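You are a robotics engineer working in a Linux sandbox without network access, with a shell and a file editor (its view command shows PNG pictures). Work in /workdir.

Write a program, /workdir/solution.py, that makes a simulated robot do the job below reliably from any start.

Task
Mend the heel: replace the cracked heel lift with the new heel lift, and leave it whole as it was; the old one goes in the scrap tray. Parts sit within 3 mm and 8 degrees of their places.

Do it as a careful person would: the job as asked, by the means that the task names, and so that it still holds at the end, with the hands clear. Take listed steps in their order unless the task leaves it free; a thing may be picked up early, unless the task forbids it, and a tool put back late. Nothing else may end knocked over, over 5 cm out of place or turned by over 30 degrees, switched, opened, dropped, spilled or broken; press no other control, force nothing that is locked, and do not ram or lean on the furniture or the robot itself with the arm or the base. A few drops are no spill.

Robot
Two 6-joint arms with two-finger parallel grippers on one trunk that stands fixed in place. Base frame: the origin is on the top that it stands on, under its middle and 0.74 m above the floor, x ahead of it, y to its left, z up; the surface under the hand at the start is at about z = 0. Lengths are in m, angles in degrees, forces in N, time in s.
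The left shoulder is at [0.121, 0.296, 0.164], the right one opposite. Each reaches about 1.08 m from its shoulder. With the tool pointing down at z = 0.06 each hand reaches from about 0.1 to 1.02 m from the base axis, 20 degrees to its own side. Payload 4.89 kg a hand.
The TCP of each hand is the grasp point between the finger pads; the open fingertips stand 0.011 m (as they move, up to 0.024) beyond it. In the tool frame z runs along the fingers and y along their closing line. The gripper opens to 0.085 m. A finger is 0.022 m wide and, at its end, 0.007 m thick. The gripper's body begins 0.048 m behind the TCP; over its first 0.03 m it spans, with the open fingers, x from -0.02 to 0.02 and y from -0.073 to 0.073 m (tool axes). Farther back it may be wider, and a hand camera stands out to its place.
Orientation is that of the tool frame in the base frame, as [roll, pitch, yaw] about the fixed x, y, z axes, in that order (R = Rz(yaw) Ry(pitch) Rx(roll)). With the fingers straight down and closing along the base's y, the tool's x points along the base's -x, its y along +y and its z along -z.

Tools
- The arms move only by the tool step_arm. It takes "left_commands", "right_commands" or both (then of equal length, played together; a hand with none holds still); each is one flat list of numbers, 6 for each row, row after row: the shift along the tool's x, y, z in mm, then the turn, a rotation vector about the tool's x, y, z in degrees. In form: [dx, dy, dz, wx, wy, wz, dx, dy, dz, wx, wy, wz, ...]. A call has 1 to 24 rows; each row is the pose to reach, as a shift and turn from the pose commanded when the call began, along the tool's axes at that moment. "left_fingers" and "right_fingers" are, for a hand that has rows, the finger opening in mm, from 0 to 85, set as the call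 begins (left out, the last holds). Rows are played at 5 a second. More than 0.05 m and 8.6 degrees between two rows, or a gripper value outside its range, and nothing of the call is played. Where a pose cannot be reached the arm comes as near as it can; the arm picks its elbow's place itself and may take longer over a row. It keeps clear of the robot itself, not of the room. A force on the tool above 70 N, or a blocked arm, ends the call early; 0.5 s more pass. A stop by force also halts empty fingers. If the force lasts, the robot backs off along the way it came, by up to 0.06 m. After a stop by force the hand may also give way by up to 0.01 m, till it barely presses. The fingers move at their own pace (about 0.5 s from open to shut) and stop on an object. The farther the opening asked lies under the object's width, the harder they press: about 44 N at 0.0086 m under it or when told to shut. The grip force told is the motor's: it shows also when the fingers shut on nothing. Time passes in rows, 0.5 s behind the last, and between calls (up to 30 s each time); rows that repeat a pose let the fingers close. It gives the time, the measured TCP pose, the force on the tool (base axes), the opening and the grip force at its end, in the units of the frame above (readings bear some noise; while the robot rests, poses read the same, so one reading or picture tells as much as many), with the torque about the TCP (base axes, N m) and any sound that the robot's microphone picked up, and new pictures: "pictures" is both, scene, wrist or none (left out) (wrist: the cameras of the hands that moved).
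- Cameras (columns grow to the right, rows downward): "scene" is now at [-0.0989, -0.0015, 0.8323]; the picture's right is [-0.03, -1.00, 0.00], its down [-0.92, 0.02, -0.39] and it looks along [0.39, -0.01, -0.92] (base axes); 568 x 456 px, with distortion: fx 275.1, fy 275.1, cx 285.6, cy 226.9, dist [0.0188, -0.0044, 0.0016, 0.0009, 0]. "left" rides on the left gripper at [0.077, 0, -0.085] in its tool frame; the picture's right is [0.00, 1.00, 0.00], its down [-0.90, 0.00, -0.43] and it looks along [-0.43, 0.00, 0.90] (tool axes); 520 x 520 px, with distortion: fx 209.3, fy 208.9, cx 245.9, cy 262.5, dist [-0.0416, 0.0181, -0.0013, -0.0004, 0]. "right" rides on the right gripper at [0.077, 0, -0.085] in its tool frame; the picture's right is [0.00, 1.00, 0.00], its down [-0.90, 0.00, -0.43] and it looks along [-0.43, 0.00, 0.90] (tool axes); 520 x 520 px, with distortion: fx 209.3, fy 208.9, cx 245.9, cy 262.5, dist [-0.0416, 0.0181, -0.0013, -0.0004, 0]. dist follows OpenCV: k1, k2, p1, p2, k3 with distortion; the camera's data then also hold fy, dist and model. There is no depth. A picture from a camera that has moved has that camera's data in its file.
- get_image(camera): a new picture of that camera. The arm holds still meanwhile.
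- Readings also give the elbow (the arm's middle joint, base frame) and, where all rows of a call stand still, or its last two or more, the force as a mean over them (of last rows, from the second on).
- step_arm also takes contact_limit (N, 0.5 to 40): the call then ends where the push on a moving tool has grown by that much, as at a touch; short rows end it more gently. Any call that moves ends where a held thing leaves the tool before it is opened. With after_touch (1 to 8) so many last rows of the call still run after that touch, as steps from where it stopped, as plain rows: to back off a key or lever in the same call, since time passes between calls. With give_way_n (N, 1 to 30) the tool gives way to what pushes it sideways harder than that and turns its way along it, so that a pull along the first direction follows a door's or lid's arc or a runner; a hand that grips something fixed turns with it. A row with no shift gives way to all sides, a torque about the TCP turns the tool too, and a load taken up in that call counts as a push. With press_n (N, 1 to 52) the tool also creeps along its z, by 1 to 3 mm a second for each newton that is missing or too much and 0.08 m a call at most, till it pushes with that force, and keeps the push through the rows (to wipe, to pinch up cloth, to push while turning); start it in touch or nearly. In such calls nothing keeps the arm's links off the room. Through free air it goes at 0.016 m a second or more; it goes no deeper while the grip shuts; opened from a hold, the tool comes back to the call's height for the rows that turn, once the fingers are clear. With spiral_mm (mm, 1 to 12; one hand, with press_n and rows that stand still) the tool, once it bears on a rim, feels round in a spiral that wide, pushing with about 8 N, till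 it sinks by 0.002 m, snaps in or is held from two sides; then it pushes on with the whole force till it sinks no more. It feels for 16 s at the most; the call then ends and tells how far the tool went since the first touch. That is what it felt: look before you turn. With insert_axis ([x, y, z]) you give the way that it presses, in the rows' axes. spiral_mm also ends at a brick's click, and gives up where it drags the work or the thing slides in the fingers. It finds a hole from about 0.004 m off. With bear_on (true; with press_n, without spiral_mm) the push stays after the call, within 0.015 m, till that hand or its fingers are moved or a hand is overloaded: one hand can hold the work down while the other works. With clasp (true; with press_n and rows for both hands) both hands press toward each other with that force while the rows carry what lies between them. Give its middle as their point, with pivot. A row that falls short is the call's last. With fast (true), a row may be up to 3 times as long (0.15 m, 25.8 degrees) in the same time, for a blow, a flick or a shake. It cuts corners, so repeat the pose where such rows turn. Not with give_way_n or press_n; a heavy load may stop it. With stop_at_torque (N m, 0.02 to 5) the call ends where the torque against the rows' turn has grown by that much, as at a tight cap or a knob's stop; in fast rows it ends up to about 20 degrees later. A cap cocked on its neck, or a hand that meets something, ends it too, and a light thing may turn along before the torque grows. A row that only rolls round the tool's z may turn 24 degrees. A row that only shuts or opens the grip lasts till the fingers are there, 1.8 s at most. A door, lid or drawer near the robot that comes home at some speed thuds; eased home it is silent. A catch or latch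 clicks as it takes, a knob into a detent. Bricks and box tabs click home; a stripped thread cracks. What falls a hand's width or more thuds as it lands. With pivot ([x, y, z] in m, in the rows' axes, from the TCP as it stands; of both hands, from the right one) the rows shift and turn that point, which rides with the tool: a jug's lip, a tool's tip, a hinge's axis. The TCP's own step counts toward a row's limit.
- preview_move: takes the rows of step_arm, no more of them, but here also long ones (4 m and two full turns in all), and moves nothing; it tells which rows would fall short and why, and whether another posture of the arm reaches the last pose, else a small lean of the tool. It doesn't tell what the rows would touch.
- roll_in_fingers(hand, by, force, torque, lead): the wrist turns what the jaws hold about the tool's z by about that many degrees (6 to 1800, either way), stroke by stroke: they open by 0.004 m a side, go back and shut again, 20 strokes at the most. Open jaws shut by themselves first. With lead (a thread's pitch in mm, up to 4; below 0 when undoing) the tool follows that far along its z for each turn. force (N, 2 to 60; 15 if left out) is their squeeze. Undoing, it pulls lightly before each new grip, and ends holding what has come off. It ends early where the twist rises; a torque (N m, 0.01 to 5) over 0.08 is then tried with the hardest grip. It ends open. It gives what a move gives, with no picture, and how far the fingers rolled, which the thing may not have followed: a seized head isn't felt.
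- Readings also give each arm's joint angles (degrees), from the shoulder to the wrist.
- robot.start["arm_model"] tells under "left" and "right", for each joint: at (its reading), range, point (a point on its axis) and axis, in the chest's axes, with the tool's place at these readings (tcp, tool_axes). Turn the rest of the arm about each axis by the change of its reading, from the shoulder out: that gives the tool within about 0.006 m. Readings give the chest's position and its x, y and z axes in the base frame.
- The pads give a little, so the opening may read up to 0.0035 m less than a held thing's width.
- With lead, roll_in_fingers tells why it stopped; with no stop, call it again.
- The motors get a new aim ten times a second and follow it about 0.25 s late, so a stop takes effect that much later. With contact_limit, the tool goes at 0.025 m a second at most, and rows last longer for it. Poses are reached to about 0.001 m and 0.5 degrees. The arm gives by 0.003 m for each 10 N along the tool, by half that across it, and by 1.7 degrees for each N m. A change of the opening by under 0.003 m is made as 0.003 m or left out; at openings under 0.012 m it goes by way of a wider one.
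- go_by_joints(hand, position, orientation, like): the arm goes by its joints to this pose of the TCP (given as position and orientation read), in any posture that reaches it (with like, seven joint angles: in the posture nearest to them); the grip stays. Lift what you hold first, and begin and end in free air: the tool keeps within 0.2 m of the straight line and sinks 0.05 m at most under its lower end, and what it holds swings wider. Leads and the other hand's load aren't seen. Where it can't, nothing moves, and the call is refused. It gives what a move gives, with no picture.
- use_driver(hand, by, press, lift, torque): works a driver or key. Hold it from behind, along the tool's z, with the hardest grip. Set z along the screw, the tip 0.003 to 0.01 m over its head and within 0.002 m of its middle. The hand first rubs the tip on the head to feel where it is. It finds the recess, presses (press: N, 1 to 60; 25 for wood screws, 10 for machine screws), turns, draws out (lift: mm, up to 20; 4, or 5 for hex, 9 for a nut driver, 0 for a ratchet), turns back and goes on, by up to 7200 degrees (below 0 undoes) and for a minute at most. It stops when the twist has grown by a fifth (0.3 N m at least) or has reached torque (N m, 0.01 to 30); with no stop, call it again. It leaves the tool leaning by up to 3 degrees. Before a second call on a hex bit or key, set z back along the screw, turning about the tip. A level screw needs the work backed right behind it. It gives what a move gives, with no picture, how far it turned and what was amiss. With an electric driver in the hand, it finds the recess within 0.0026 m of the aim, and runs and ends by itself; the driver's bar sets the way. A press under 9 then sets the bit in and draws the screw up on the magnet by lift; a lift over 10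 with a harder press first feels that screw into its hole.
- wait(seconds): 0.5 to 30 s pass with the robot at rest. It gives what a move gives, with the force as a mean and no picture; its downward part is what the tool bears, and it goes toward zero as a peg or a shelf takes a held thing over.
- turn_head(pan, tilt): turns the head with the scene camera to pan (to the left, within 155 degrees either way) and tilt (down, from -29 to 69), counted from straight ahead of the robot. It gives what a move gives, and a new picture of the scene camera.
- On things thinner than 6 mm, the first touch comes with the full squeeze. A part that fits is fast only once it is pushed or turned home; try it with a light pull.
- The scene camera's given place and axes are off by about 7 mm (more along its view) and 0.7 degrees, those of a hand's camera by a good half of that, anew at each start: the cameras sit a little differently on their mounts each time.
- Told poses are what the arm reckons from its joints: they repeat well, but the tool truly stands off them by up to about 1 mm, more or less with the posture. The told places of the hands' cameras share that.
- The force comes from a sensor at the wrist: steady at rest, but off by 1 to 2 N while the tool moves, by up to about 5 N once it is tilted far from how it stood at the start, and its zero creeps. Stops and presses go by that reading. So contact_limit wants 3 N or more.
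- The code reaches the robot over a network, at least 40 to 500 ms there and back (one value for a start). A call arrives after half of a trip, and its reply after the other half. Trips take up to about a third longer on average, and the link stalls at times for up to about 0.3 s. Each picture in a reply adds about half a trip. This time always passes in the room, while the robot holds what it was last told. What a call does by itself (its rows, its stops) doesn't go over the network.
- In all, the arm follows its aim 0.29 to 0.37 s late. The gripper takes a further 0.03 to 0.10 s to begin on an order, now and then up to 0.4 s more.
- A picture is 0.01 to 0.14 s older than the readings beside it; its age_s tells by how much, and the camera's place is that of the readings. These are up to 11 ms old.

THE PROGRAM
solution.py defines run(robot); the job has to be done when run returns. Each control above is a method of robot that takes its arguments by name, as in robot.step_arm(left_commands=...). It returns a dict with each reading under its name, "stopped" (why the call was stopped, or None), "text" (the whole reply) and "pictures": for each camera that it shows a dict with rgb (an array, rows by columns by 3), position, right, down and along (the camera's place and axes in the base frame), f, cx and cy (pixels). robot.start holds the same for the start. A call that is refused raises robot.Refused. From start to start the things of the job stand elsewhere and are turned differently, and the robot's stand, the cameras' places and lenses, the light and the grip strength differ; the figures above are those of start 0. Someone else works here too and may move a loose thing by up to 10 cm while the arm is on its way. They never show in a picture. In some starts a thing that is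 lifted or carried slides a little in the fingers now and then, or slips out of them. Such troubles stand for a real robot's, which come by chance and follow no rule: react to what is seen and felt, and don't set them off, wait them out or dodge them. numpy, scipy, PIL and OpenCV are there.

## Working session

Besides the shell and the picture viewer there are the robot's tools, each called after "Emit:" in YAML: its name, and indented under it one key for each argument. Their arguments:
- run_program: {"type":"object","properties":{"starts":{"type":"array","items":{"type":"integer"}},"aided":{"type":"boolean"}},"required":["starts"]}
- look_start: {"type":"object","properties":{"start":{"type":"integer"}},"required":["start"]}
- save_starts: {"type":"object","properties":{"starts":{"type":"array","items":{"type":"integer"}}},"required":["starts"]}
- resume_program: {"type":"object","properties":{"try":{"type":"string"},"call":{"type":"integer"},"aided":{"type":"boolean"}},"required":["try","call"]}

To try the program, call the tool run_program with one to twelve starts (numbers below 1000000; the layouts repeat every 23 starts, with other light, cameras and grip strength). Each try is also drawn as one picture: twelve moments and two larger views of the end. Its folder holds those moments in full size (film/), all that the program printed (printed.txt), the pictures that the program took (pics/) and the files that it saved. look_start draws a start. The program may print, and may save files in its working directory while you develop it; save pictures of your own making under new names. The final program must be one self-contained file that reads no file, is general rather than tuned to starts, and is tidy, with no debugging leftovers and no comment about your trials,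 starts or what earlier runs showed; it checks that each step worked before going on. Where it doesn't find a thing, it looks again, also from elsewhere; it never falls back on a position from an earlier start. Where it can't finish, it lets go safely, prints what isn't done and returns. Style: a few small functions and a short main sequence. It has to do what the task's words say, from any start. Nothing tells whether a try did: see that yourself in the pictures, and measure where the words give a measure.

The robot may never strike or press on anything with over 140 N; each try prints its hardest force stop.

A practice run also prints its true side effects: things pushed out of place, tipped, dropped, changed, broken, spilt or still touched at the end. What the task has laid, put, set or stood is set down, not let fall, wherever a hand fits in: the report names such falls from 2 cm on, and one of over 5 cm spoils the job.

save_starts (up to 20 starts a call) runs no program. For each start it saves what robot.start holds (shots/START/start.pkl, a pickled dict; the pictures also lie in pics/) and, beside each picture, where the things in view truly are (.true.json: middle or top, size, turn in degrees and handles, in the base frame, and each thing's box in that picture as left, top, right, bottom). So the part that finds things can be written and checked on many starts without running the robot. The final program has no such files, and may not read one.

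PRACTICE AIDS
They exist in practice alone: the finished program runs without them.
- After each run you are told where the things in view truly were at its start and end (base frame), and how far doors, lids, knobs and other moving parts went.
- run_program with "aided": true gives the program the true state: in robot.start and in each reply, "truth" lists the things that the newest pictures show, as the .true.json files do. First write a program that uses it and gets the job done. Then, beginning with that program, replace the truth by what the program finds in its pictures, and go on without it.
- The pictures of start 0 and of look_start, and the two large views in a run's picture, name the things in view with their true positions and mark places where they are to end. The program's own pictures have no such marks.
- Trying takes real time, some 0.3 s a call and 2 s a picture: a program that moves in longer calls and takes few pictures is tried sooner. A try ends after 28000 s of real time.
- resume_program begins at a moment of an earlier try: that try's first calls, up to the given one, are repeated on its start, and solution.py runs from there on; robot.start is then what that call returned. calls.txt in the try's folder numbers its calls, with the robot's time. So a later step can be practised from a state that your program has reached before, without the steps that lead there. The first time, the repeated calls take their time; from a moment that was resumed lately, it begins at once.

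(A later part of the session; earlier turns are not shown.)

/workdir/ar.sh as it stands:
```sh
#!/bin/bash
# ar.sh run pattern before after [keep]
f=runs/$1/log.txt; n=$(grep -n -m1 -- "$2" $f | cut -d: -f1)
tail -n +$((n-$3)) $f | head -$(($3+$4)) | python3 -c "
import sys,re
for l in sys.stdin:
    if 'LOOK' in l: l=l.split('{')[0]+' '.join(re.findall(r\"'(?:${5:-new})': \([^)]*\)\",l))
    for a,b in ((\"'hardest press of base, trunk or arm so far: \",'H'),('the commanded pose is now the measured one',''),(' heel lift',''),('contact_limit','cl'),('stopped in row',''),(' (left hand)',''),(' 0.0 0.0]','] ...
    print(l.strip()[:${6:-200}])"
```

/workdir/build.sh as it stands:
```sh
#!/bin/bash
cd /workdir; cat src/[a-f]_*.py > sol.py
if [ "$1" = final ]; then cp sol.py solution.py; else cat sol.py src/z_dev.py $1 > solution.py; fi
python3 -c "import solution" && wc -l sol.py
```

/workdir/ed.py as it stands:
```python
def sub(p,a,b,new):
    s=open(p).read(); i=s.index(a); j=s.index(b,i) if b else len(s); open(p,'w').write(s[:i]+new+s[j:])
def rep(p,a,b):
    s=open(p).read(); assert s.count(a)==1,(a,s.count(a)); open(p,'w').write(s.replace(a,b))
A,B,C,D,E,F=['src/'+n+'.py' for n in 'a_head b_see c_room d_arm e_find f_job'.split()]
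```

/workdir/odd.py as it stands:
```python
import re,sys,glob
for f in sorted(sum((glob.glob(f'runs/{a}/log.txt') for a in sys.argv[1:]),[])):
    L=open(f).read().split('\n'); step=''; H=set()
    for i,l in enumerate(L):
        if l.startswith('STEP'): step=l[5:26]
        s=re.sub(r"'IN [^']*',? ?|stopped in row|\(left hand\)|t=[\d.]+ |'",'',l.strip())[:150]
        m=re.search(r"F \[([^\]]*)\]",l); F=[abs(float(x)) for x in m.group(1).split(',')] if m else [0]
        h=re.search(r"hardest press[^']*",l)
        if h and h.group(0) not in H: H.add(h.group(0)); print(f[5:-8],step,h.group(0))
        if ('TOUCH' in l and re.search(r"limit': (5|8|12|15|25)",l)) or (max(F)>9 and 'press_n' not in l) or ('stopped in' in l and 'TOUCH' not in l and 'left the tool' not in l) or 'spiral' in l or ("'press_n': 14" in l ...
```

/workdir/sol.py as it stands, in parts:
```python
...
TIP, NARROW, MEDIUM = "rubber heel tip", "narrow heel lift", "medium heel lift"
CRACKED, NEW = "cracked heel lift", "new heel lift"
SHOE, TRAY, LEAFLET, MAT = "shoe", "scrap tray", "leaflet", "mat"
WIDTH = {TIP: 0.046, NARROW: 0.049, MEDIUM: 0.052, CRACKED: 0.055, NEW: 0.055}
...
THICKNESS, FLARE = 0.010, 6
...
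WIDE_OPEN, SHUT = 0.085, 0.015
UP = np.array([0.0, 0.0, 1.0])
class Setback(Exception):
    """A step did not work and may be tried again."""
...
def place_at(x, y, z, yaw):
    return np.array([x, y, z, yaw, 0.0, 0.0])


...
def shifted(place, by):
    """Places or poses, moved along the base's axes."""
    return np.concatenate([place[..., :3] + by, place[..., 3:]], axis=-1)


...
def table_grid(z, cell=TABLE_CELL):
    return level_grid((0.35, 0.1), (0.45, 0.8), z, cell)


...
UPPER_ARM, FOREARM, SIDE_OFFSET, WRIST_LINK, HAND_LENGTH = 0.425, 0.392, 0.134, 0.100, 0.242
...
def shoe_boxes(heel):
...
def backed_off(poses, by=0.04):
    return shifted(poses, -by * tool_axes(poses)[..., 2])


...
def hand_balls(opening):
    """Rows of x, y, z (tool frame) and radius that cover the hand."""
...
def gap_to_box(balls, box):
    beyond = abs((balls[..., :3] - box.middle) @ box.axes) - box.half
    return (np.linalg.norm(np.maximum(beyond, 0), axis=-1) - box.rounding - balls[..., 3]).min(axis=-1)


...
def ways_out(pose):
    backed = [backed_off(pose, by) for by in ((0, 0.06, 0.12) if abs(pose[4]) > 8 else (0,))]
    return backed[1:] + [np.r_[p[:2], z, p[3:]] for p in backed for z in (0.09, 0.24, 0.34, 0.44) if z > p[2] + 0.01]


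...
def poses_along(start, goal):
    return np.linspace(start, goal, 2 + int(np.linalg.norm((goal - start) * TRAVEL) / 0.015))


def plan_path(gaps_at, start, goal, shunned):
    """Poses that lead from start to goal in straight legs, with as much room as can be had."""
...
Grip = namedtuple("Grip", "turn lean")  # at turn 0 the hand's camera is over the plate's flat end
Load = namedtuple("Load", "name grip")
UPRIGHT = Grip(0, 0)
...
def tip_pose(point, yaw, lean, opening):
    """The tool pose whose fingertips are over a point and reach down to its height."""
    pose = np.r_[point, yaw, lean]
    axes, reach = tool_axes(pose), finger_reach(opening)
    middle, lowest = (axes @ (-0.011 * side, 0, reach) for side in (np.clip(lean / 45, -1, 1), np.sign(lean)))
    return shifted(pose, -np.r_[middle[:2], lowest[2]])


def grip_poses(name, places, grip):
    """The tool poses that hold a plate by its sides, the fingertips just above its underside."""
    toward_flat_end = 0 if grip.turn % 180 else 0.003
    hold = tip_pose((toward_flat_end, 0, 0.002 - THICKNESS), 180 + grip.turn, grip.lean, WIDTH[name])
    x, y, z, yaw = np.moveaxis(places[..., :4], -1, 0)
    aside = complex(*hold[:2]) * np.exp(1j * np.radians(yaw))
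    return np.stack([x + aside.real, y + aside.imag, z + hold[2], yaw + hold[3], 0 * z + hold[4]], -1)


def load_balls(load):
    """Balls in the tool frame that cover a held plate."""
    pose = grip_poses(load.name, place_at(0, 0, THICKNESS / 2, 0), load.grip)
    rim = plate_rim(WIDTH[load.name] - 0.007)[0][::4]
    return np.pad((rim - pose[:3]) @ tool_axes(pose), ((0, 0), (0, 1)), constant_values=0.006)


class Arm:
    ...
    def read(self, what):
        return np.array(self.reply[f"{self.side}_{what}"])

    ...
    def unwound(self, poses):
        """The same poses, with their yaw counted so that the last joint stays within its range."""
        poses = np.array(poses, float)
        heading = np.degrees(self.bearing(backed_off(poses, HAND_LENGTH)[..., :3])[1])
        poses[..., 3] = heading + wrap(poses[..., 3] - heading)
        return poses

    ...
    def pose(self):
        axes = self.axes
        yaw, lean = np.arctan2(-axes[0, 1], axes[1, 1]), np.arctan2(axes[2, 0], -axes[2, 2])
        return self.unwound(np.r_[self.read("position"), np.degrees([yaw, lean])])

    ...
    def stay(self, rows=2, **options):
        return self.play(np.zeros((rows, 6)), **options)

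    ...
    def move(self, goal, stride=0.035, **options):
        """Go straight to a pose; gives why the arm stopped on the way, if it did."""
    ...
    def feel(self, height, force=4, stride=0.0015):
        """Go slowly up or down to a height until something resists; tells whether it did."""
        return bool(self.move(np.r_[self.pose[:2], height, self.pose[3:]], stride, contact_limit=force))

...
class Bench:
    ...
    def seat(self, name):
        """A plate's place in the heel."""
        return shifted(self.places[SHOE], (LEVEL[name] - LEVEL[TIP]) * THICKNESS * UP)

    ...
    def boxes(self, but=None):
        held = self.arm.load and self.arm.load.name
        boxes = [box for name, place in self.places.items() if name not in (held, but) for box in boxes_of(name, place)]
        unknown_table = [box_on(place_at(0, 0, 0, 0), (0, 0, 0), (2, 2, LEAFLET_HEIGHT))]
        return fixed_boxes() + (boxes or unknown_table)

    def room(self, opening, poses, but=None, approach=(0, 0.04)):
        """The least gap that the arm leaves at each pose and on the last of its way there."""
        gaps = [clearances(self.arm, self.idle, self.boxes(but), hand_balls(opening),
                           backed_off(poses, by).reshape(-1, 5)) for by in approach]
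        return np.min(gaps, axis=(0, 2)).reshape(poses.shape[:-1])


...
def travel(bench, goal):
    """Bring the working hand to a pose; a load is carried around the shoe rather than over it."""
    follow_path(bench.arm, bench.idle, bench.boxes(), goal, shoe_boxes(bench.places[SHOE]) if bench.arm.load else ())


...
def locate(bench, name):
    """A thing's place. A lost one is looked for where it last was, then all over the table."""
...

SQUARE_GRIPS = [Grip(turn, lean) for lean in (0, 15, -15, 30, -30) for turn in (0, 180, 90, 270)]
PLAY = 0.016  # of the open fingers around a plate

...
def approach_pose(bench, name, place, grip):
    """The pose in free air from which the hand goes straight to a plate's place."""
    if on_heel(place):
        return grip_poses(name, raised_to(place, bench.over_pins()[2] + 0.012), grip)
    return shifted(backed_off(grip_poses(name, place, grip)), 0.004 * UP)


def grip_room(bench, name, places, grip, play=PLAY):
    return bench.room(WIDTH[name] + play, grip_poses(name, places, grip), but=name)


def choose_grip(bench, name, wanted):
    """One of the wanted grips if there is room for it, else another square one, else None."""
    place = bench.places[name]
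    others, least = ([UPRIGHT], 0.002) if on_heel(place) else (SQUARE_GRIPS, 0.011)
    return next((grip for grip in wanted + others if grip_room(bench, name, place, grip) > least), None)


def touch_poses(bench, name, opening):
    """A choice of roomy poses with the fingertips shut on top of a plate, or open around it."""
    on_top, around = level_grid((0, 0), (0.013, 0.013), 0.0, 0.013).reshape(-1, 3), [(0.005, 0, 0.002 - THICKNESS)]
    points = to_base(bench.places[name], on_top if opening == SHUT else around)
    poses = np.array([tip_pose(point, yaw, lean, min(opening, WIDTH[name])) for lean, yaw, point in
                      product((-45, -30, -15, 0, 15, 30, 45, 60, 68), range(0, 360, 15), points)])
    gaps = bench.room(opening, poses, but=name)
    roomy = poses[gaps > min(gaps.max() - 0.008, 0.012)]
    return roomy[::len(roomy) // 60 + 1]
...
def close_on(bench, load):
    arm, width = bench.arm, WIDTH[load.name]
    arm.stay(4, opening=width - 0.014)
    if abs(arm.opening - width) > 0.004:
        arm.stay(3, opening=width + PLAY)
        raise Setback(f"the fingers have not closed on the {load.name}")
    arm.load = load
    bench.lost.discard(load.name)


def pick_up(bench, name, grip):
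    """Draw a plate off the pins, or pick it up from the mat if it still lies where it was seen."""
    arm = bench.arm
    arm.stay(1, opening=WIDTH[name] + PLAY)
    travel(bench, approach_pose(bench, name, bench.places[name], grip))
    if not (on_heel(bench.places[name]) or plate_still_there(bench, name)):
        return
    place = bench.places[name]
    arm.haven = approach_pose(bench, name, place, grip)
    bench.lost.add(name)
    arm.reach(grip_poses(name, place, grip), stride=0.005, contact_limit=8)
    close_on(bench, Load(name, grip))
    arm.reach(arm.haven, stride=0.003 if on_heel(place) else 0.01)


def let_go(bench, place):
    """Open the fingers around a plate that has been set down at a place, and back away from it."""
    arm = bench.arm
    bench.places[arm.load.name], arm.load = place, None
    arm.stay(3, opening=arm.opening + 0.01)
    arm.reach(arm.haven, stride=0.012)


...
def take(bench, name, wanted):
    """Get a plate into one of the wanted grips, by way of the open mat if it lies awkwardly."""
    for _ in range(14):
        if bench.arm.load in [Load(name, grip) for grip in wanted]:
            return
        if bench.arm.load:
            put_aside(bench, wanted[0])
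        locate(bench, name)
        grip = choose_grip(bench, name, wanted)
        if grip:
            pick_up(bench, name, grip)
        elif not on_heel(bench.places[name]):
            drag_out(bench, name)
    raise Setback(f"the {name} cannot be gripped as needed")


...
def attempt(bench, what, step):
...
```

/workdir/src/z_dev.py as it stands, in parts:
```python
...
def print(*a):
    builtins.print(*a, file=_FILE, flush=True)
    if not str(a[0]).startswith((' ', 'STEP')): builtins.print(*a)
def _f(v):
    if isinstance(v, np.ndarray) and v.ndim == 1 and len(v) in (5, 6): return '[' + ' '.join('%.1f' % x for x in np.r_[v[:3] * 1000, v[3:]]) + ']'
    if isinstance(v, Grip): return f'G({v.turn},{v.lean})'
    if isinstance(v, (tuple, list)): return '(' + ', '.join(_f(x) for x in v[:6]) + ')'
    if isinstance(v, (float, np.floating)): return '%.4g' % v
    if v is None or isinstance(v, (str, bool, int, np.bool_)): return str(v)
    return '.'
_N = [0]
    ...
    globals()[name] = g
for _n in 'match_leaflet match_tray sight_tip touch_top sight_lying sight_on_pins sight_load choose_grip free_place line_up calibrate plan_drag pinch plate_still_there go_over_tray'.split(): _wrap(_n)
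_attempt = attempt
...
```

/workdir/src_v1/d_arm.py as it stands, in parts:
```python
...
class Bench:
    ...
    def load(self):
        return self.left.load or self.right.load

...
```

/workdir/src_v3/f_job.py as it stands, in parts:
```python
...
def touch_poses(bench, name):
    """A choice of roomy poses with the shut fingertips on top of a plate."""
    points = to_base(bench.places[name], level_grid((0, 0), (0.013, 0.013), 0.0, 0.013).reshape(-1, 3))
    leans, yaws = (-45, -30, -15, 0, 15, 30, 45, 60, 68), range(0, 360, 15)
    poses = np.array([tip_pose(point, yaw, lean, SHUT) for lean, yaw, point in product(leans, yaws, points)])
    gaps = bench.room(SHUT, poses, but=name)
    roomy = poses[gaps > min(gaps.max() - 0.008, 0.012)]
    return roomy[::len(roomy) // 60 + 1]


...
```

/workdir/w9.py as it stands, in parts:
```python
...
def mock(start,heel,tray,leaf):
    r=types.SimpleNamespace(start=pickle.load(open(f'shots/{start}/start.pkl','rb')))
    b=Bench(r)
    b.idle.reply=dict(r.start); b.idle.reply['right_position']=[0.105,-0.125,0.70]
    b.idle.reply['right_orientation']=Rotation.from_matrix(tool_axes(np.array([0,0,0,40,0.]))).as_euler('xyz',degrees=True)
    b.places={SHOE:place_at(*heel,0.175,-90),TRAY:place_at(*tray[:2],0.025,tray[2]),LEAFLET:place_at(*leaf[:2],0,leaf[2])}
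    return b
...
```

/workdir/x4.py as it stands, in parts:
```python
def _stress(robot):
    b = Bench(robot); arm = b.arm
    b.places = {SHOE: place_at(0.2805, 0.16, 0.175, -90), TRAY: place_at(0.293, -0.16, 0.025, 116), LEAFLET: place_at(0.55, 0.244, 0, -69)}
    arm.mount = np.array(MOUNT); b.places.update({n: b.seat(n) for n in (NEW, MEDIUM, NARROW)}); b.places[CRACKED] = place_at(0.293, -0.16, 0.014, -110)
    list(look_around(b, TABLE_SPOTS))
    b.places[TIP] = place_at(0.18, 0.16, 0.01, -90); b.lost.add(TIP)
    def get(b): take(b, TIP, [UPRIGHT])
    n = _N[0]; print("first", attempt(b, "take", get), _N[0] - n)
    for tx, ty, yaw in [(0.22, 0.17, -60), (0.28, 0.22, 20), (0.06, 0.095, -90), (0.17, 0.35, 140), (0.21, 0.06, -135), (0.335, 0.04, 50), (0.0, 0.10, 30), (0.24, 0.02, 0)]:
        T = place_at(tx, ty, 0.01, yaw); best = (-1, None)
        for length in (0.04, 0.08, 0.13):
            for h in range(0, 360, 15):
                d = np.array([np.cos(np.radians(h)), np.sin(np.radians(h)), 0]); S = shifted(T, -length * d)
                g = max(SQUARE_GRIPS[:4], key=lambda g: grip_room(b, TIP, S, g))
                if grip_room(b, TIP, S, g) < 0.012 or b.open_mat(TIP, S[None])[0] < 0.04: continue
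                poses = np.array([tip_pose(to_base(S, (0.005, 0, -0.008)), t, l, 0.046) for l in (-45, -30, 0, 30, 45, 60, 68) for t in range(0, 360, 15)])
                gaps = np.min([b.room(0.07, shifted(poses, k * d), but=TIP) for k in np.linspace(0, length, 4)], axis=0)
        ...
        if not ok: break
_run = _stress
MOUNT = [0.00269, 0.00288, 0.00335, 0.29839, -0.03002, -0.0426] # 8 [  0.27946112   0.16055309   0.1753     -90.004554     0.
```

Emit:
resume_program:
  try: "024_start80463"
  call: 160
  aided: true

```text
start 80463: the program ran to its end; ended at 1136 s after 323 calls; force stops 1, the hardest at 70 N; side effects: heel tip is still touched; picture: runs/031_start80463/film.png
truly, at the start (base frame, m): new heel lift middle [0.112, -0.073, 0.005], turned 145.0 degrees; medium heel lift middle [0.28, 0.16, 0.15], turned -90.0 degrees; narrow heel lift middle [0.28, 0.16, 0.16], turned -90.0 degrees; rubber heel tip middle [0.28, 0.16, 0.17], turned -90.0 degrees; cracked heel lift middle [0.28, 0.16, 0.14], turned -90.0 degrees; heel scrap top [0.293, -0.16, 0.004], turned 116.0 degrees; leaflet middle [0.55, 0.244, 0.133], turned -69.0 degrees; scrap tray middle [0.293, -0.16, 0.013], turned 116.0 degrees
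truly, at the end (base frame, m): new heel lift middle [0.28, 0.159, 0.14], turned -90.0 degrees; medium heel lift middle [0.28, 0.16, 0.15], turned -90.0 degrees; narrow heel lift middle [0.28, 0.159, 0.16], turned -90.0 degrees; rubber heel tip middle [-0.005, 0.113, 0.048], turned 44.0 degrees; cracked heel lift middle [0.293, -0.161, 0.009], turned -110.0 degrees; heel scrap top [0.293, -0.16, 0.004], turned 116.0 degrees; scrap tray middle [0.293, -0.16, 0.013], turned 116.0 degrees
take: the rubber heel tip has not come into the open
first True 29
cannot stage 0.22 0.17
stage pinch [355.9 269.1 25.2 75.0 45.0] True 0.0404
target 0.28 0.22 at [342.2 238.8 10.0 15.5 0.0 0.0] direct Grip(turn=270, lean=15) ok True 20
stage pinch [98.6 112.3 26.3 30.0 30.0] True 0.044
target 0.06 0.095 at [65.9 94.0 10.0 -75.7 0.0 0.0] direct Grip(turn=270, lean=30) ok True 19
stage pinch [286.1 286.2 25.2 345.0 45.0] True 0.0456
target 0.17 0.35 at [166.4 352.4 10.0 147.6 0.0 0.0] direct Grip(turn=180, lean=-30) ok True 18
stage pinch [164.5 118.4 25.2 75.0 -45.0] True 0.0508
take: the rubber heel tip has not come into the open
take: the rubber heel tip has not come into the open
target 0.21 0.06 at [212.4 60.7 10.0 -135.9 0.0 0.0] direct None ok True 43
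stage pinch [414.2 -7.7 22.4 300.0 60.0] True 0.0444
target 0.335 0.04 at [340.1 40.7 10.0 35.9 0.0 0.0] direct None ok True 19
stage pinch [39.0 122.5 23.8 225.0 0.0] True 0.044
target 0.0 0.1 at [-5.4 113.3 10.0 47.4 0.0 0.0] direct Grip(turn=0, lean=0) ok True 6
cannot stage 0.24 0.02
```

```bash
cd /workdir && f=runs/031_start80463/log.txt; for n in $(grep -n "has not come\|passed its limit" $f | cut -d: -f1); do echo "--"; sed -n "$((n-7)),$((n+1))p" $f | sed "s/the commanded pose.*//; s/contact_limit/cl/; s/stopped in row//; s/(left hand)//; s/'stops so far[^']*'//" | cut -c1-170; done
```

```text
--
   #12 LOOK 5 {'new': (280, 159, 140, -90.0, 0), 'med': (280, 160, 150, -90.0, 0), 'nar': (280, 159, 160, -90.0, 0), 'rub': (183, 166, 5, -92.0, 0), 'cra': (293, -161, 9,
   sight_lying rubber heel tip -> (0.9682, [182.4 166.2 10.0 -88.9 0.0 0.0]) 
   choose_grip rubber heel tip (G(0,0)) -> None 
   plan_drag rubber heel tip 0.07 -> ([180.5 160.7 25.9 15.0 -15.0], .) (1.2s)
   #13 l t=378.1 [124.0 103.6 240.6 45.0 -0.5] F [0.5, 0.1, -0.6] o 0.0708  
   #14 l t=381.4 [170.0 156.8 64.6 15.0 -15.0] F [0.5, 0.9, -0.7] o 0.0708  
   #15 l t=384.4 [179.9 161.0 25.9 15.0 -15.0] F [0.5, 0.2, -0.3] o 0.0708 {'cl': 8} 
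   #16 l t=385.6 [180.0 159.0 34.7 15.0 -15.0] F [0.2, 0.1, 0.1] o 0.0316  [' 1 : the force on the tool passed its limit at 70 N (the readings are from after the stop); 
   #17 l t=386.9 [180.6 159.8 36.0 15.0 -15.5] F [0.8, 0.1, -0.6] o 0.0316  
--
   #14 l t=381.4 [170.0 156.8 64.6 15.0 -15.0] F [0.5, 0.9, -0.7] o 0.0708  
   #15 l t=384.4 [179.9 161.0 25.9 15.0 -15.0] F [0.5, 0.2, -0.3] o 0.0708 {'cl': 8} 
   #16 l t=385.6 [180.0 159.0 34.7 15.0 -15.0] F [0.2, 0.1, 0.1] o 0.0316  [' 1 : the force on the tool passed its limit at 70 N (the readings are from after the stop); 
   #17 l t=386.9 [180.6 159.8 36.0 15.0 -15.5] F [0.8, 0.1, -0.6] o 0.0316  
   pinch [180.5 160.7 25.9 15.0 -15.0] -> False 
   #18 l t=388.9 [180.8 159.8 36.1 15.1 -15.3] F [1.2, 0.3, -0.8] o 0.0708  
   #19 l t=391.0 [170.1 156.1 74.3 15.1 -15.3] F [1.3, 0.2, -1.3] o 0.0708  
take: the rubber heel tip has not come into the open
   #20 l t=393.1 [182.5 167.2 240.1 14.9 0.0] F [0.9, 0.4, 0.0] o 0.0708  
--
   #208 l t=862.2 [185.1 63.1 60.8 -14.8 -29.6] F [0.6, 1.0, -0.7] o 0.0704  
   #209 l t=865.0 [204.5 58.0 26.1 -15.4 -30.1] F [1.0, 1.4, -0.5] o 0.0704 {'cl': 8} 
   #210 l t=867.1 [203.2 59.3 35.0 -15.4 -30.6] F [-5.5, 8.6, 25.3] o 0.0344  
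   #211 l t=868.4 [203.4 58.6 35.3 -15.2 -30.2] F [-5.7, 7.2, 20.3] o 0.0344  
   pinch [204.4 58.4 26.3 345.0 -30.0] -> False 
   #212 l t=871.6 [203.1 58.5 35.8 -15.3 -30.2] F [1.3, 1.5, -0.7] o 0.07  
   #213 l t=873.5 [185.1 63.4 62.4 -15.3 -30.2] F [1.2, 1.4, -1.3] o 0.07  
take: the rubber heel tip has not come into the open
   #214 l t=874.9 [184.3 64.0 70.4 -15.3 -30.3] F [0.8, 0.8, -1.4] o 0.07 {'cl': 25} 
--
   #220 l t=885.5 [186.7 51.7 61.8 -14.9 -29.8] F [0.7, 1.3, -0.5] o 0.07  
   #221 l t=888.5 [205.9 45.5 25.8 -15.4 -29.8] F [1.1, 1.1, -0.4] o 0.07 {'cl': 8} 
   #222 l t=890.7 [204.0 44.9 34.4 -15.6 -30.2] F [-5.3, 3.2, 21.8] o 0.0332  
   #223 l t=892.0 [203.7 44.4 34.9 -15.3 -30.2] F [-3.6, 1.9, 16.5] o 0.0328  
   pinch [205.8 46.3 26.3 345.0 -30.0] -> False 
   #224 l t=894.7 [203.6 44.9 35.6 -15.5 -30.2] F [1.0, 1.7, -1.2] o 0.07  
   #225 l t=896.6 [186.0 50.8 62.3 -15.5 -30.1] F [1.0, 0.9, -1.2] o 0.07  
take: the rubber heel tip has not come into the open
   #226 l t=898.0 [184.2 49.9 70.3 -15.4 -30.2] F [1.1, 1.3, -0.9] o 0.07 {'cl': 25} 
```

```bash
cd /workdir && cp src_v3/f_job.py src/f_job.py && python3 - <<'E'
from ed import *
rep(D,'''def grip_poses(name, places, grip):
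    """The tool poses that hold a plate by its sides, the fingertips just above its underside."""
    toward_flat_end = 0 if grip.turn % 180 else 0.003
    hold = tip_pose((toward_flat_end, 0, 0.002 - THICKNESS), 180 + grip.turn, grip.lean, WIDTH[name])
''','''def span(name, grip):
    """How wide a plate is between the fingers; a diagonal grip takes it by a corner and its round end."""
    return WIDTH[name] * (1.15 if grip.turn % 90 else 1)


def grip_poses(name, places, grip):
    """The tool poses that hold a plate by its sides, the fingertips just above its underside."""
    middle = {0: (0.003, 0), 45: (0.003, -0.003), 90: (0, 0), 135: (0.003, 0.003)}[grip.turn % 180]
    hold = tip_pose((*middle, 0.002 - THICKNESS), 180 + grip.turn, grip.lean, span(name, grip))
''')
s=open(C).read(); print(s.count('span'))
s=s.replace('span','stretch').replace('(2 * UPPER_ARM * stretch)','(2 * UPPER_ARM * stretch)'); open(C,'w').write(s)
rep(F,'''SQUARE_GRIPS = [Grip(turn, lean) for lean in (0, 15, -15, 30, -30) for turn in (0, 180, 90, 270)]
''','''LEANS = (0, 15, -15, 30, -30, 45, -45, 60, 68)
SQUARE_GRIPS = [Grip(turn, lean) for lean in LEANS if abs(lean) <= 30 for turn in (0, 180, 90, 270)]
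ALL_GRIPS = [Grip(turn, lean) for lean in LEANS for turn in range(0, 360, 45)]
''')
rep(F,'bench.room(WIDTH[name] + play, grip_poses','bench.room(span(name, grip) + play, grip_poses')
rep(F,'''    return next((grip for grip in wanted + others if grip_room(bench, name, place, grip) > least), None)
''','''    return next((grip for grip in wanted + others if grip_room(bench, name, place, grip) > least), None)


def roomiest_grip(bench, name):
    """The best of all grips, however awkward, for a plate that cannot be slid into the open."""
    gaps = {grip: grip_room(bench, name, bench.places[name], grip) for grip in ALL_GRIPS}
    grip = max(gaps, key=lambda grip: min(gaps[grip], 0.012) - 0.002 * bool(grip.turn % 90))
    if gaps[grip] < 0:
        raise Setback(f"there is no room to get at the {name}")
    return grip
''')
rep(F,'''    leans, yaws = (-45, -30, -15, 0, 15, 30, 45, 60, 68), range(0, 360, 15)
    poses = np.array([tip_pose(point, yaw, lean, SHUT) for lean, yaw, point in product(leans, yaws, points)])
''','''    poses = np.array([tip_pose(point, yaw, lean, SHUT)
                      for lean, yaw, point in product(sorted(LEANS), range(0, 360, 15), points)])
''')
rep(F,'''    arm, width = bench.arm, WIDTH[load.name]
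    arm.stay(4, opening=width - 0.014)''','''    arm, width = bench.arm, span(*load)
    arm.stay(4, opening=WIDTH[load.name] - 0.014)''')
rep(F,'''    arm.stay(1, opening=WIDTH[name] + PLAY)
    travel(bench, approach_pose''','''    arm.stay(1, opening=span(name, grip) + PLAY)
    travel(bench, approach_pose''')
rep(F,'''        if grip:
            pick_up(bench, name, grip)
        elif not on_heel''','''        if grip or name == TIP:  # rubber does not slide on the mat
            pick_up(bench, name, grip or roomiest_grip(bench, name))
        elif not on_heel''')
s=open('x4.py').read()
a=s.index('    for tx, ty, yaw in'); b=s.index('_run = _stress')
s=s[:a]+'''    rng = np.random.default_rng(SEED); done = 0
    while done < 14:
        T = place_at(rng.uniform(-0.03, 0.42), rng.uniform(-0.1, 0.45), 0.01, rng.uniform(-180, 180))
        if min(gap_to_box(np.array([[*T[:2], 0.005, 0.036]]), bx) for bx in b.boxes(TIP)) < 0 or np.hypot(T[0] - 0.06, T[1] - 0.42) < 0.12: continue
        b.places[TIP] = T
        if choose_grip(b, TIP, [UPRIGHT]): continue
        try: g = roomiest_grip(b, TIP)
        except Setback: print("no grip", _f(T)); continue
        gap = grip_room(b, TIP, T, g); done += 1
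        def stage(b):
            take(b, TIP, [g]); travel(b, approach_pose(b, TIP, T, g)); arm.move(grip_poses(TIP, shifted(T, 0.002 * UP), g), stride=0.005, contact_limit=8); let_go(b, T)
        if not attempt(b, "stage", stage): continue
        b.lost.add(TIP); p = locate(b, TIP); n = _N[0]
        ok = attempt(b, "take", get); print("target", _f(T), _f(g), round(1000 * float(gap)), "at", _f(p), "ok", ok, _N[0] - n)
        if not ok: break
    attempt(b, "clear", withdraw)
SEED = 1
'''+s[b:]
open('x4.py','w').write(s)
E
sed -i 's/plan_drag pinch/plan_drag roomiest_grip/' src/z_dev.py; ./build.sh x4.py; awk 'length>120' sol.py; grep -n "stretch" src/c_room.py
```

```text
5
1258 sol.py
94:    stretch = np.hypot(out, high)
96:        (UPPER_ARM ** 2 + stretch ** 2 - FOREARM ** 2) / (2 * UPPER_ARM * stretch), -1, 1))
99:    slack = np.min([4 * (stretch - 0.155), 4 * (0.812 - stretch), 2 * (radius - 0.19), (2.75 - rise) / 2,
149:    """For each two nodes, the length of the leg between them; stretches over shunned boxes count extra."""
```

Emit:
resume_program:
  try: "024_start80463"
  call: 160
  aided: true

```text
start 80463: the program ran to its end; ended at 1518 s after 449 calls; force stops 0; side effects: none; picture: runs/032_start80463/film.png
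truly, at the start (base frame, m): new heel lift middle [0.112, -0.073, 0.005], turned 145.0 degrees; medium heel lift middle [0.28, 0.16, 0.15], turned -90.0 degrees; narrow heel lift middle [0.28, 0.16, 0.16], turned -90.0 degrees; rubber heel tip middle [0.28, 0.16, 0.17], turned -90.0 degrees; cracked heel lift middle [0.28, 0.16, 0.14], turned -90.0 degrees; heel scrap top [0.293, -0.16, 0.004], turned 116.0 degrees; leaflet middle [0.55, 0.244, 0.133], turned -69.0 degrees; scrap tray middle [0.293, -0.16, 0.013], turned 116.0 degrees
truly, at the end (base frame, m): new heel lift middle [0.28, 0.159, 0.14], turned -90.0 degrees; medium heel lift middle [0.28, 0.16, 0.15], turned -90.0 degrees; narrow heel lift middle [0.28, 0.159, 0.16], turned -90.0 degrees; rubber heel tip middle [0.1, 0.15, 0.005], turned 177.0 degrees; cracked heel lift middle [0.293, -0.161, 0.009], turned -110.0 degrees; heel scrap top [0.293, -0.16, 0.004], turned 116.0 degrees; leaflet middle [0.55, 0.244, 0.133], turned -69.0 degrees
[200.0 421.1 10.0 -128.2 0.0 0.0] ok True 18
target [-17.6 314.4 10.0 13.7 0.0 0.0] G(0,45) 13 at [-17.2 315.0 10.0 14.0 0.0 0.0] ok True 20
stage: there is no room to set the rubber heel tip down
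stage: there is no room to set the rubber heel tip down
stage: there is no room to set the rubber heel tip down
stage: there is no room to set the rubber heel tip down
stage: there is no room to set the rubber heel tip down
stage: there is no room to set the rubber heel tip down
stage: there is no room to set the rubber heel tip down
stage: there is no room to set the rubber heel tip down
stage: there is no room to set the rubber heel tip down
stage: there is no room to set the rubber heel tip down
stage: there is no room to set the rubber heel tip down
stage: there is no room to set the rubber heel tip down
stage: there is no room to set the rubber heel tip down
stage: there is no room to set the rubber heel tip down
no grip [281.1 -1.8 10.0 -37.3 0.0 0.0]
no grip [284.1 -29.2 10.0 -44.6 0.0 0.0]
target [111.4 72.2 10.0 27.6 0.0 0.0] G(135,15) 16 at [112.5 70.4 10.0 28.9 0.0 0.0] ok True 17
target [189.8 17.1 10.0 -132.2 0.0 0.0] G(225,45) 20 at [189.7 17.4 10.0 -132.9 0.0 0.0] ok True 22
target [54.5 115.9 10.0 -96.5 0.0 0.0] G(135,0) 18 at [51.9 117.1 10.0 -96.5 0.0 0.0] ok True 18
target [131.9 252.8 10.0 -42.8 0.0 0.0] G(135,30) 36 at [130.5 252.7 10.0 -41.3 0.0 0.0] ok True 17
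target [133.2 318.4 10.0 -170.5 0.0 0.0] G(270,45) 17 at [133.3 319.2 10.0 -170.6 0.0 0.0] ok True 19
stage: there is no room to set the rubber heel tip down
stage: there is no room to set the rubber heel tip down
stage: there is no room to set the rubber heel tip down
stage: there is no room to set the rubber heel tip down
stage: there is no room to set the rubber heel tip down
stage: there is no room to set the rubber heel tip down
stage: there is no room to set the rubber heel tip down
no grip [292.8 52.0 10.0 -131.7 0.0 0.0]
target [23.1 98.1 10.0 -146.3 0.0 0.0] G(270,-15) 5 at [21.2 97.6 10.0 -147.5 0.0 0.0] ok True 18
no grip [239.8 43.2 10.0 -84.8 0.0 0.0]
stage: the arm has no clear way
stage: the arm has no clear way
stage: the arm has no clear way
stage: the arm has no clear way
stage: the arm has no clear way
stage: the arm has no clear way
stage: the arm has no clear way
target [262.8 233.6 10.0 -167.7 0.0 0.0] G(225,-30) 21 at [261.3 232.3 10.0 -167.6 0.0 0.0] ok True 20
target [163.3 276.9 10.0 -123.7 0.0 0.0] G(180,45) 11 at [163.6 277.1 10.0 141.9 0.0 0.0] ok True 23
```

```bash
cd /workdir && f=runs/032_start80463/log.txt; head -8 runs/032_start80463/printed.txt; grep "roomiest_grip\|^stage:" $f | uniq | grep -B1 "^stage" | cut -c1-90; python3 odd.py '032*' | cut -c1-170 | head; ./ar.sh 032_start80463 "no clear way" 14 1 rub 110 | grep -v "#"; python3 - <<'E' | grep -v before
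from w9 import *
b=mock(9,(0.28,0.16),(0.293,-0.16,116),(0.55,0.244,-69))
P=np.array([place_at(*s,y) for s in table_grid(0.01,0.05).reshape(-1,3) for y in range(0,360,30)])
for l in (-45,45,55,60,64,68): 
    g=grip_room(b,TIP,P,Grip(0,l)); print(l, round(1000*g.max(),1), (g>0.012).sum())
E
```

```text
first True 22
target [200.3 422.8 10.0 -128.1 0.0 0.0] G(270,45) 25 at [200.0 421.1 10.0 -128.2 0.0 0.0] ok True 18
target [-17.6 314.4 10.0 13.7 0.0 0.0] G(0,45) 13 at [-17.2 315.0 10.0 14.0 0.0 0.0] ok True 20
stage: there is no room to set the rubber heel tip down
stage: there is no room to set the rubber heel tip down
stage: there is no room to set the rubber heel tip down
stage: there is no room to set the rubber heel tip down
stage: there is no room to set the rubber heel tip down
   roomiest_grip rubber heel tip -> G(45,-45) 
stage: there is no room to set the rubber heel tip down
   roomiest_grip rubber heel tip -> G(270,-45) 
stage: there is no room to set the rubber heel tip down
--
   roomiest_grip rubber heel tip -> G(90,-45) 
stage: there is no room to set the rubber heel tip down
--
   roomiest_grip rubber heel tip -> G(270,-30) 
stage: the arm has no clear way
choose_grip rubber heel tip (G(270,-30)) -> G(270,-30)
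sight_lying rubber heel tip False -> (0.9539, [125.2 149.6 10.0 -85.6])
sight_lying rubber heel tip True -> (0.7832, [124.0 150.6 10.0 -85.9])
plate_still_there rubber heel tip -> True
stage: the arm has no clear way
-45 10.1 0
45 30.3 1270
55 20.5 1041
60 10.4 0
64 2.0 0
68 -6.5 0
```

```bash
cd /workdir && python3 - <<'E'
from ed import *
rep(F,'''LEANS = (0, 15, -15, 30, -30, 45, -45, 60, 68)
SQUARE_GRIPS = [Grip(turn, lean) for lean in LEANS if abs(lean) <= 30 for turn in (0, 180, 90, 270)]
ALL_GRIPS = [Grip(turn, lean) for lean in LEANS for turn in range(0, 360, 45)]
''','''SQUARE_GRIPS = [Grip(turn, lean) for lean in (0, 15, -15, 30, -30) for turn in (0, 180, 90, 270)]
ALL_GRIPS = [Grip(turn, lean) for lean in (0, 15, -15, 30, -30, 45, -40, 55) for turn in range(0, 360, 45)]
''')
rep(F,'''    poses = np.array([tip_pose(point, yaw, lean, SHUT)
                      for lean, yaw, point in product(sorted(LEANS), range(0, 360, 15), points)])
''','''    leans, yaws = (-45, -30, -15, 0, 15, 30, 45, 60, 68), range(0, 360, 15)
    poses = np.array([tip_pose(point, yaw, lean, SHUT) for lean, yaw, point in product(leans, yaws, points)])
''')
E
sed -i 's/^SEED = 1/SEED = 2/; s/while done < 14/while done < 20/' x4.py; ./build.sh x4.py; diff src_v3/f_job.py src/f_job.py | grep '^[<>]' | wc -l
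```

```text
1257 sol.py
22
```

Emit:
resume_program:
  try: "024_start80463"
  call: 160
  aided: true

```text
start 80463: the program ran to its end; ended at 691 s after 142 calls; force stops 0; side effects: none; picture: runs/033_start80463/film.png
truly, at the start (base frame, m): new heel lift middle [0.112, -0.073, 0.005], turned 145.0 degrees; medium heel lift middle [0.28, 0.16, 0.15], turned -90.0 degrees; narrow heel lift middle [0.28, 0.16, 0.16], turned -90.0 degrees; rubber heel tip middle [0.28, 0.16, 0.17], turned -90.0 degrees; cracked heel lift middle [0.28, 0.16, 0.14], turned -90.0 degrees; heel scrap top [0.293, -0.16, 0.004], turned 116.0 degrees; leaflet middle [0.55, 0.244, 0.133], turned -69.0 degrees; scrap tray middle [0.293, -0.16, 0.013], turned 116.0 degrees
truly, at the end (base frame, m): new heel lift middle [0.28, 0.159, 0.14], turned -90.0 degrees; medium heel lift middle [0.28, 0.16, 0.15], turned -90.0 degrees; narrow heel lift middle [0.28, 0.159, 0.16], turned -90.0 degrees; rubber heel tip middle [0.282, -0.042, 0.005], turned -141.0 degrees; cracked heel lift middle [0.293, -0.161, 0.009], turned -110.0 degrees; heel scrap top [0.293, -0.16, 0.004], turned 116.0 degrees; leaflet middle [0.55, 0.244, 0.133], turned -69.0 degrees
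first True 22
target [87.7 64.2 10.0 113.1 0.0 0.0] G(45,30) 7 at [87.6 63.8 10.0 110.0 0.0 0.0] ok True 19
target [146.2 3.0 10.0 -55.5 0.0 0.0] G(135,55) 16 at [148.7 -6.2 10.0 111.4 0.0 0.0] ok True 23
take: there is no room to get at the rubber heel tip
take: there is no room to get at the rubber heel tip
take: there is no room to get at the rubber heel tip
take: there is no room to get at the rubber heel tip
take: there is no room to get at the rubber heel tip
take: there is no room to get at the rubber heel tip
take: there is no room to get at the rubber heel tip
target [282.2 -41.0 10.0 -142.4 0.0 0.0] G(45,-40) 2 at [283.2 -41.3 10.0 -142.9 0.0 0.0] ok False 4
```

```bash
cd /workdir && sed -i 's/^SEED = 2/SEED = 3/; s/gap = grip_room(b, TIP, T, g); done += 1/gap = grip_room(b, TIP, T, g)\n        if gap < 0.004: continue\n        done += 1/; s/except Setback: print("no grip", _f(T)); continue/except Setback: continue/' x4.py; ./build.sh x4.py; ./ar.sh 033_start80463 "^target .146" 44 1 rub 130 | grep -v "cl: [458]}$" | head -24
```

```text
1257 sol.py
#89 l t=565.3 [142.2 -40.6 49.8 -100.4 55.0] F [1.0, -1.1, 0.3] o 0.0628
#90 l t=568.3 [281.3 -249.9 239.4 -100.4 27.7] F [1.0, -0.7, 0.5] o 0.0628
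#91 l t=571.1 [145.9 2.7 238.6 -100.3 -0.2] F [0.4, 0.0, 0.4] o 0.0628
#92 LOOK 13 rub: (146, 2, 5, -58.0, 0)
sight_lying rubber heel tip -> (0.8034, [148.7 -6.2 10.0 111.4])
STEP take
choose_grip rubber heel tip (G(0,0)) -> None
roomiest_grip rubber heel tip -> G(0,45)
#93 l t=573.7 [146.1 2.6 238.6 -100.3 0.0] F [0.3, -0.1, -0.1] o 0.0628
#94 l t=577.1 [190.7 -115.5 142.8 -68.8 44.7] F [0.9, -1.7, 1.1] o 0.0628
#95 l t=579.0 [160.8 -36.7 58.4 -68.8 45.2] F [0.7, -1.7, 1.3] o 0.0628
#96 LOOK 14 rub: (146, 2, 5, -58.0, 0)
sight_lying rubber heel tip False -> (0.8644, [145.6 2.9 10.0 -57.4])
sight_lying rubber heel tip True -> (0.9096, [146.2 1.0 10.0 -57.6])
plate_still_there rubber heel tip -> False
choose_grip rubber heel tip (G(0,0)) -> None
roomiest_grip rubber heel tip -> G(180,45)
#97 l t=581.5 [160.7 -36.9 58.5 -68.8 45.1] F [0.7, -1.7, 1.1] o 0.0628
#98 l t=583.0 [167.0 -31.5 56.8 -57.7 45.1] F [0.3, -1.2, 1.2] o 0.0628 {cl: 12}
#99 LOOK 15 rub: (146, 2, 5, -58.0, 0)
sight_lying rubber heel tip False -> (0.8853, [145.0 2.6 10.0 -58.0])
sight_lying rubber heel tip True -> (0.8278, [146.0 1.4 10.0 29.9])
plate_still_there rubber heel tip -> True
#101 l t=588.9 [151.3 -6.6 25.6 -57.7 44.8] F [0.9, -1.8, 2.5] o 0.0436
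```

Emit:
resume_program:
  try: "024_start80463"
  call: 160
  aided: true

```text
start 80463: the program ran to its end; ended at 1558 s after 507 calls; force stops 0; side effects: heel tip is still touched; picture: runs/034_start80463/film.png
truly, at the start (base frame, m): new heel lift middle [0.112, -0.073, 0.005], turned 145.0 degrees; medium heel lift middle [0.28, 0.16, 0.15], turned -90.0 degrees; narrow heel lift middle [0.28, 0.16, 0.16], turned -90.0 degrees; rubber heel tip middle [0.28, 0.16, 0.17], turned -90.0 degrees; cracked heel lift middle [0.28, 0.16, 0.14], turned -90.0 degrees; heel scrap top [0.293, -0.16, 0.004], turned 116.0 degrees; leaflet middle [0.55, 0.244, 0.133], turned -69.0 degrees; scrap tray middle [0.293, -0.16, 0.013], turned 116.0 degrees
truly, at the end (base frame, m): new heel lift middle [0.28, 0.159, 0.14], turned -90.0 degrees; rubber heel tip middle [0.19, 0.062, 0.036], turned -23.0 degrees; cracked heel lift middle [0.293, -0.161, 0.009], turned -110.0 degrees; heel scrap top [0.293, -0.16, 0.004], turned 116.0 degrees; scrap tray middle [0.293, -0.16, 0.013], turned 116.0 degrees; leaflet middle [0.55, 0.244, 0.133], turned -69.0 degrees
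first True 22
target [232.0 -48.2 10.0 -24.1 0.0 0.0] G(270,-40) 8 at [233.4 -47.2 10.0 -25.3 0.0 0.0] ok True 20
target [104.2 308.0 10.0 80.0 0.0 0.0] G(225,-40) 14 at [104.6 307.2 10.0 79.6 0.0 0.0] ok True 21
target [250.7 233.8 10.0 169.4 0.0 0.0] G(45,45) 17 at [249.6 232.4 10.0 167.9 0.0 0.0] ok True 18
target [271.3 268.0 10.0 8.3 0.0 0.0] G(180,45) 13 at [270.7 266.0 10.0 8.4 0.0 0.0] ok True 20
target [207.5 12.9 10.0 86.9 0.0 0.0] G(0,55) 4 at [206.8 13.1 10.0 93.4 0.0 0.0] ok True 26
target [232.1 -42.6 10.0 -20.7 0.0 0.0] G(270,-40) 10 at [232.8 -43.2 10.0 -21.9 0.0 0.0] ok True 21
target [156.8 267.5 10.0 138.5 0.0 0.0] G(90,-40) 22 at [155.2 268.5 10.0 139.2 0.0 0.0] ok True 18
target [271.2 238.3 10.0 102.9 0.0 0.0] G(90,45) 13 at [271.5 240.2 10.0 103.4 0.0 0.0] ok True 19
target [189.2 263.0 10.0 79.5 0.0 0.0] G(315,-40) 15 at [189.1 262.8 10.0 83.7 0.0 0.0] ok True 20
target [166.1 209.3 10.0 -79.2 0.0 0.0] G(135,15) 24 at [163.9 208.1 10.0 -79.0 0.0 0.0] ok True 18
target [371.6 10.2 10.0 -30.7 0.0 0.0] G(180,45) 30 at [369.8 11.0 10.0 -30.0 0.0 0.0] ok True 19
take: the arm has no clear way
take: the arm has no clear way
take: the arm has no clear way
take: the arm has no clear way
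take: the arm has no clear way
take: the arm has no clear way
take: the arm has no clear way
target [200.2 85.0 10.0 -23.6 0.0 0.0] G(90,45) 11 at [200.8 86.7 10.0 -23.7 0.0 0.0] ok False 7
clear: the arm has no clear way
clear: the arm has no clear way
clear: the arm has no clear way
clear: the arm has no clear way
clear: the arm has no clear way
clear: the arm has no clear way
clear: the arm has no clear way
```

```bash
cd /workdir && ./ar.sh 034_start80463 "no clear way" 22 1 rub 100 | grep -v sight_lying; cat > w13.py <<'E'
from w9 import *
import sol
b=mock(9,(0.2805,0.16),(0.293,-0.16,116),(0.55,0.244,-69))
b.places.update({n: b.seat(n) for n in (NEW, MEDIUM, NARROW)})
T=place_at(0.2008,0.086,0.01,-23.6); g=Grip(90,45)
hand=np.vstack([hand_balls(0.0436),load_balls(Load(TIP,g))])
start=b.arm.unwound(approach_pose(b,TIP,T,g))
G=partial(clearances,b.arm,b.idle,b.boxes(),hand)
np.set_printoptions(suppress=True,linewidth=200)
g0=G(start[None])[0]; print(start,{i:round(1000*x) for i,x in enumerate(g0) if x<0.03})
for p in ways_out(start):
    gp=G(p[None])[0]; ga=G(poses_along(start,p)).min(0)
    print(np.round(p,3),{i:round(1000*x) for i,x in enumerate(gp) if x<0.004},{i:round(1000*x) for i,x in enumerate(ga) if x<0.004})
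print(len(g0))
E
python3 w13.py | grep -v before
```

```text
#494 l t=1521.8 [186.1 51.6 57.4 -113.8 45.0] F [2.0, -0.4, -0.2] o 0.0432 {cl: 12} [IN [-7. -1. 20.
#495 l t=1524.7 [197.3 78.1 27.0 -113.3 45.1] F [2.4, -0.4, -0.1] o 0.0432 {cl: 8} [IN [-7. -0. 21.]
#496 l t=1526.6 [197.2 78.1 26.9 -113.3 45.0] F [2.3, -0.4, 0.2] o 0.0536
#497 l t=1528.5 [185.8 52.4 57.7 -113.9 44.9] F [2.5, -0.2, -0.1] o 0.0536
#498 l t=1535.1 [152.2 -25.1 142.7 -113.9 44.9] F [2.3, -0.3, -0.1] o 0.0536 {cl: 12}
#499 l t=1537.6 [199.3 83.9 240.0 -113.9 -0.1] F [1.3, 0.6, -0.2] o 0.0536
#500 LOOK 54 rub: (200, 87, 5, -23.0, 0)
STEP take
choose_grip rubber heel tip (G(0,0)) -> None
roomiest_grip rubber heel tip -> G(90,45)
#501 l t=1540.5 [199.4 83.9 239.9 -113.9 0.1] F [1.4, 0.4, -0.1] o 0.0624
#502 l t=1544.1 [152.6 -23.2 142.3 -113.4 45.0] F [2.1, 0.0, -0.1] o 0.0624
#503 l t=1550.0 [186.9 53.9 57.7 -113.5 45.0] F [1.9, -0.7, 0.1] o 0.0624 {cl: 12}
#504 LOOK 55 rub: (200, 87, 5, -23.0, 0)
plate_still_there rubber heel tip -> True
#505 l t=1553.8 [196.9 78.8 25.2 -112.4 45.0] F [2.2, 0.0, 0.7] o 0.0624 {cl: 8}
#506 l t=1555.9 [196.7 78.6 25.6 -112.4 45.0] F [1.7, -0.3, 2.2] o 0.0436
#507 l t=1558.1 [186.5 53.2 56.7 -111.9 44.9] F [2.3, -0.6, -0.2] o 0.0436  [IN [-8. -1. 21.] y-91 t
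free_place G(0,0) -> [150.0 150.0 10.0 -441.9]
take: the arm has no clear way
[   0.18643116    0.05311102    0.05744713 -113.6          45.        ] {1: 17, 2: 25, 10: 28, 11: 8, 12: 27}
[   0.169    0.014    0.1   -113.6     45.   ] {} {}
[   0.152   -0.025    0.142 -113.6     45.   ] {} {}
[   0.186    0.053    0.09  -113.6     45.   ] {11: -5} {11: -5}
[   0.186    0.053    0.24  -113.6     45.   ] {} {11: -5}
[   0.186    0.053    0.34  -113.6     45.   ] {} {11: -5}
[   0.186    0.053    0.44  -113.6     45.   ] {25: -6} {11: -5, 25: -6}
[   0.169    0.014    0.24  -113.6     45.   ] {} {11: -2}
[   0.169    0.014    0.34  -113.6     45.   ] {} {11: -3}
[   0.169    0.014    0.44  -113.6     45.   ] {25: -34} {11: -3, 25: -34}
[   0.152   -0.025    0.24  -113.6     45.   ] {} {11: 2}
[   0.152   -0.025    0.34  -113.6     45.   ] {} {11: 0}
[   0.152   -0.025    0.44  -113.6     45.   ] {25: -48} {11: -2, 25: -48}
26
```

```bash
cd /workdir && cat > w14.py <<'E'
import sys
from w9 import *
import sol
def new_ways(pose):
    backed = [backed_off(pose, by) for by in ((0, 0.06, 0.12, 0.18) if abs(pose[4]) > 8 else (0,))]
    raised = [np.r_[p[:2], z, p[3:]] for p in backed for z in (0.09, 0.24, 0.34, 0.44) if z > p[2] + 0.01]
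    return backed[1:] + raised + [np.r_[p[:2], 0.24, p[3], 0] for p in backed[:-1]]
old_ways=sol.ways_out
lay=[((0.2805,0.16),(0.293,-0.16,116),(0.55,0.244,-69)),((0.23,0.21),(0.225,-0.212,55),(0.442,0.263,-104))][int(sys.argv[1])]
b=mock(9,*lay); b.places.update({n: b.seat(n) for n in (NEW, MEDIUM, NARROW)})
rng=np.random.default_rng(0); n=0; res={'old':[0,0],'new':[0,0]}
cases=[place_at(0.2008,0.086,0.01,-21.9)]
while n<70:
    T = cases.pop() if cases else place_at(rng.uniform(-0.03, 0.42), rng.uniform(-0.1, 0.45), 0.01, rng.uniform(-180, 180))
    if min(gap_to_box(np.array([[*T[:2], 0.005, 0.03]]), bx) for bx in b.boxes(TIP)) < 0 or np.hypot(T[0] - 0.06, T[1] - 0.42) < 0.12: continue
    b.places[TIP] = T
    if choose_grip(b, TIP, [UPRIGHT]): continue
    try: g = roomiest_grip(b, TIP)
    except Setback: continue
    n+=1
    G=partial(clearances,b.arm,b.idle,b.boxes(TIP),np.vstack([hand_balls(0.0436),load_balls(Load(TIP,g))]))
    s=b.arm.unwound(approach_pose(b,TIP,T,g))
    for k,f in (('old',old_ways),('new',new_ways)):
        sol.ways_out=f; t=time.time()
        try: plan_path(G,s,b.arm.unwound(np.array([*lay[0],0.22,90,0])),shoe_boxes(b.places[SHOE])); res[k][0]+=1
        except Setback: print(k,np.round(T[[0,1,3]],3),tuple(g),round(1000*float(grip_room(b,TIP,T,g))))
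        res[k][1]+=round(time.time()-t,1)
print(n,res)
E
(OMP_NUM_THREADS=1 python3 w14.py 0 > o1 &  OMP_NUM_THREADS=1 python3 w14.py 1 > o2; wait); cat o1 o2 | grep -v before
```

```text
old [  0.201   0.086 -21.9  ] (90, 45) 9
new [  0.201   0.086 -21.9  ] (90, 45) 9
70 {'old': [69, 20.700000000000006], 'new': [69, 20.1]}
old [1.0800e-01 2.7000e-02 5.4276e+01] (90, 55) 1
new [1.0800e-01 2.7000e-02 5.4276e+01] (90, 55) 1
70 {'old': [69, 19.99999999999999], 'new': [69, 18.79999999999999]}
```

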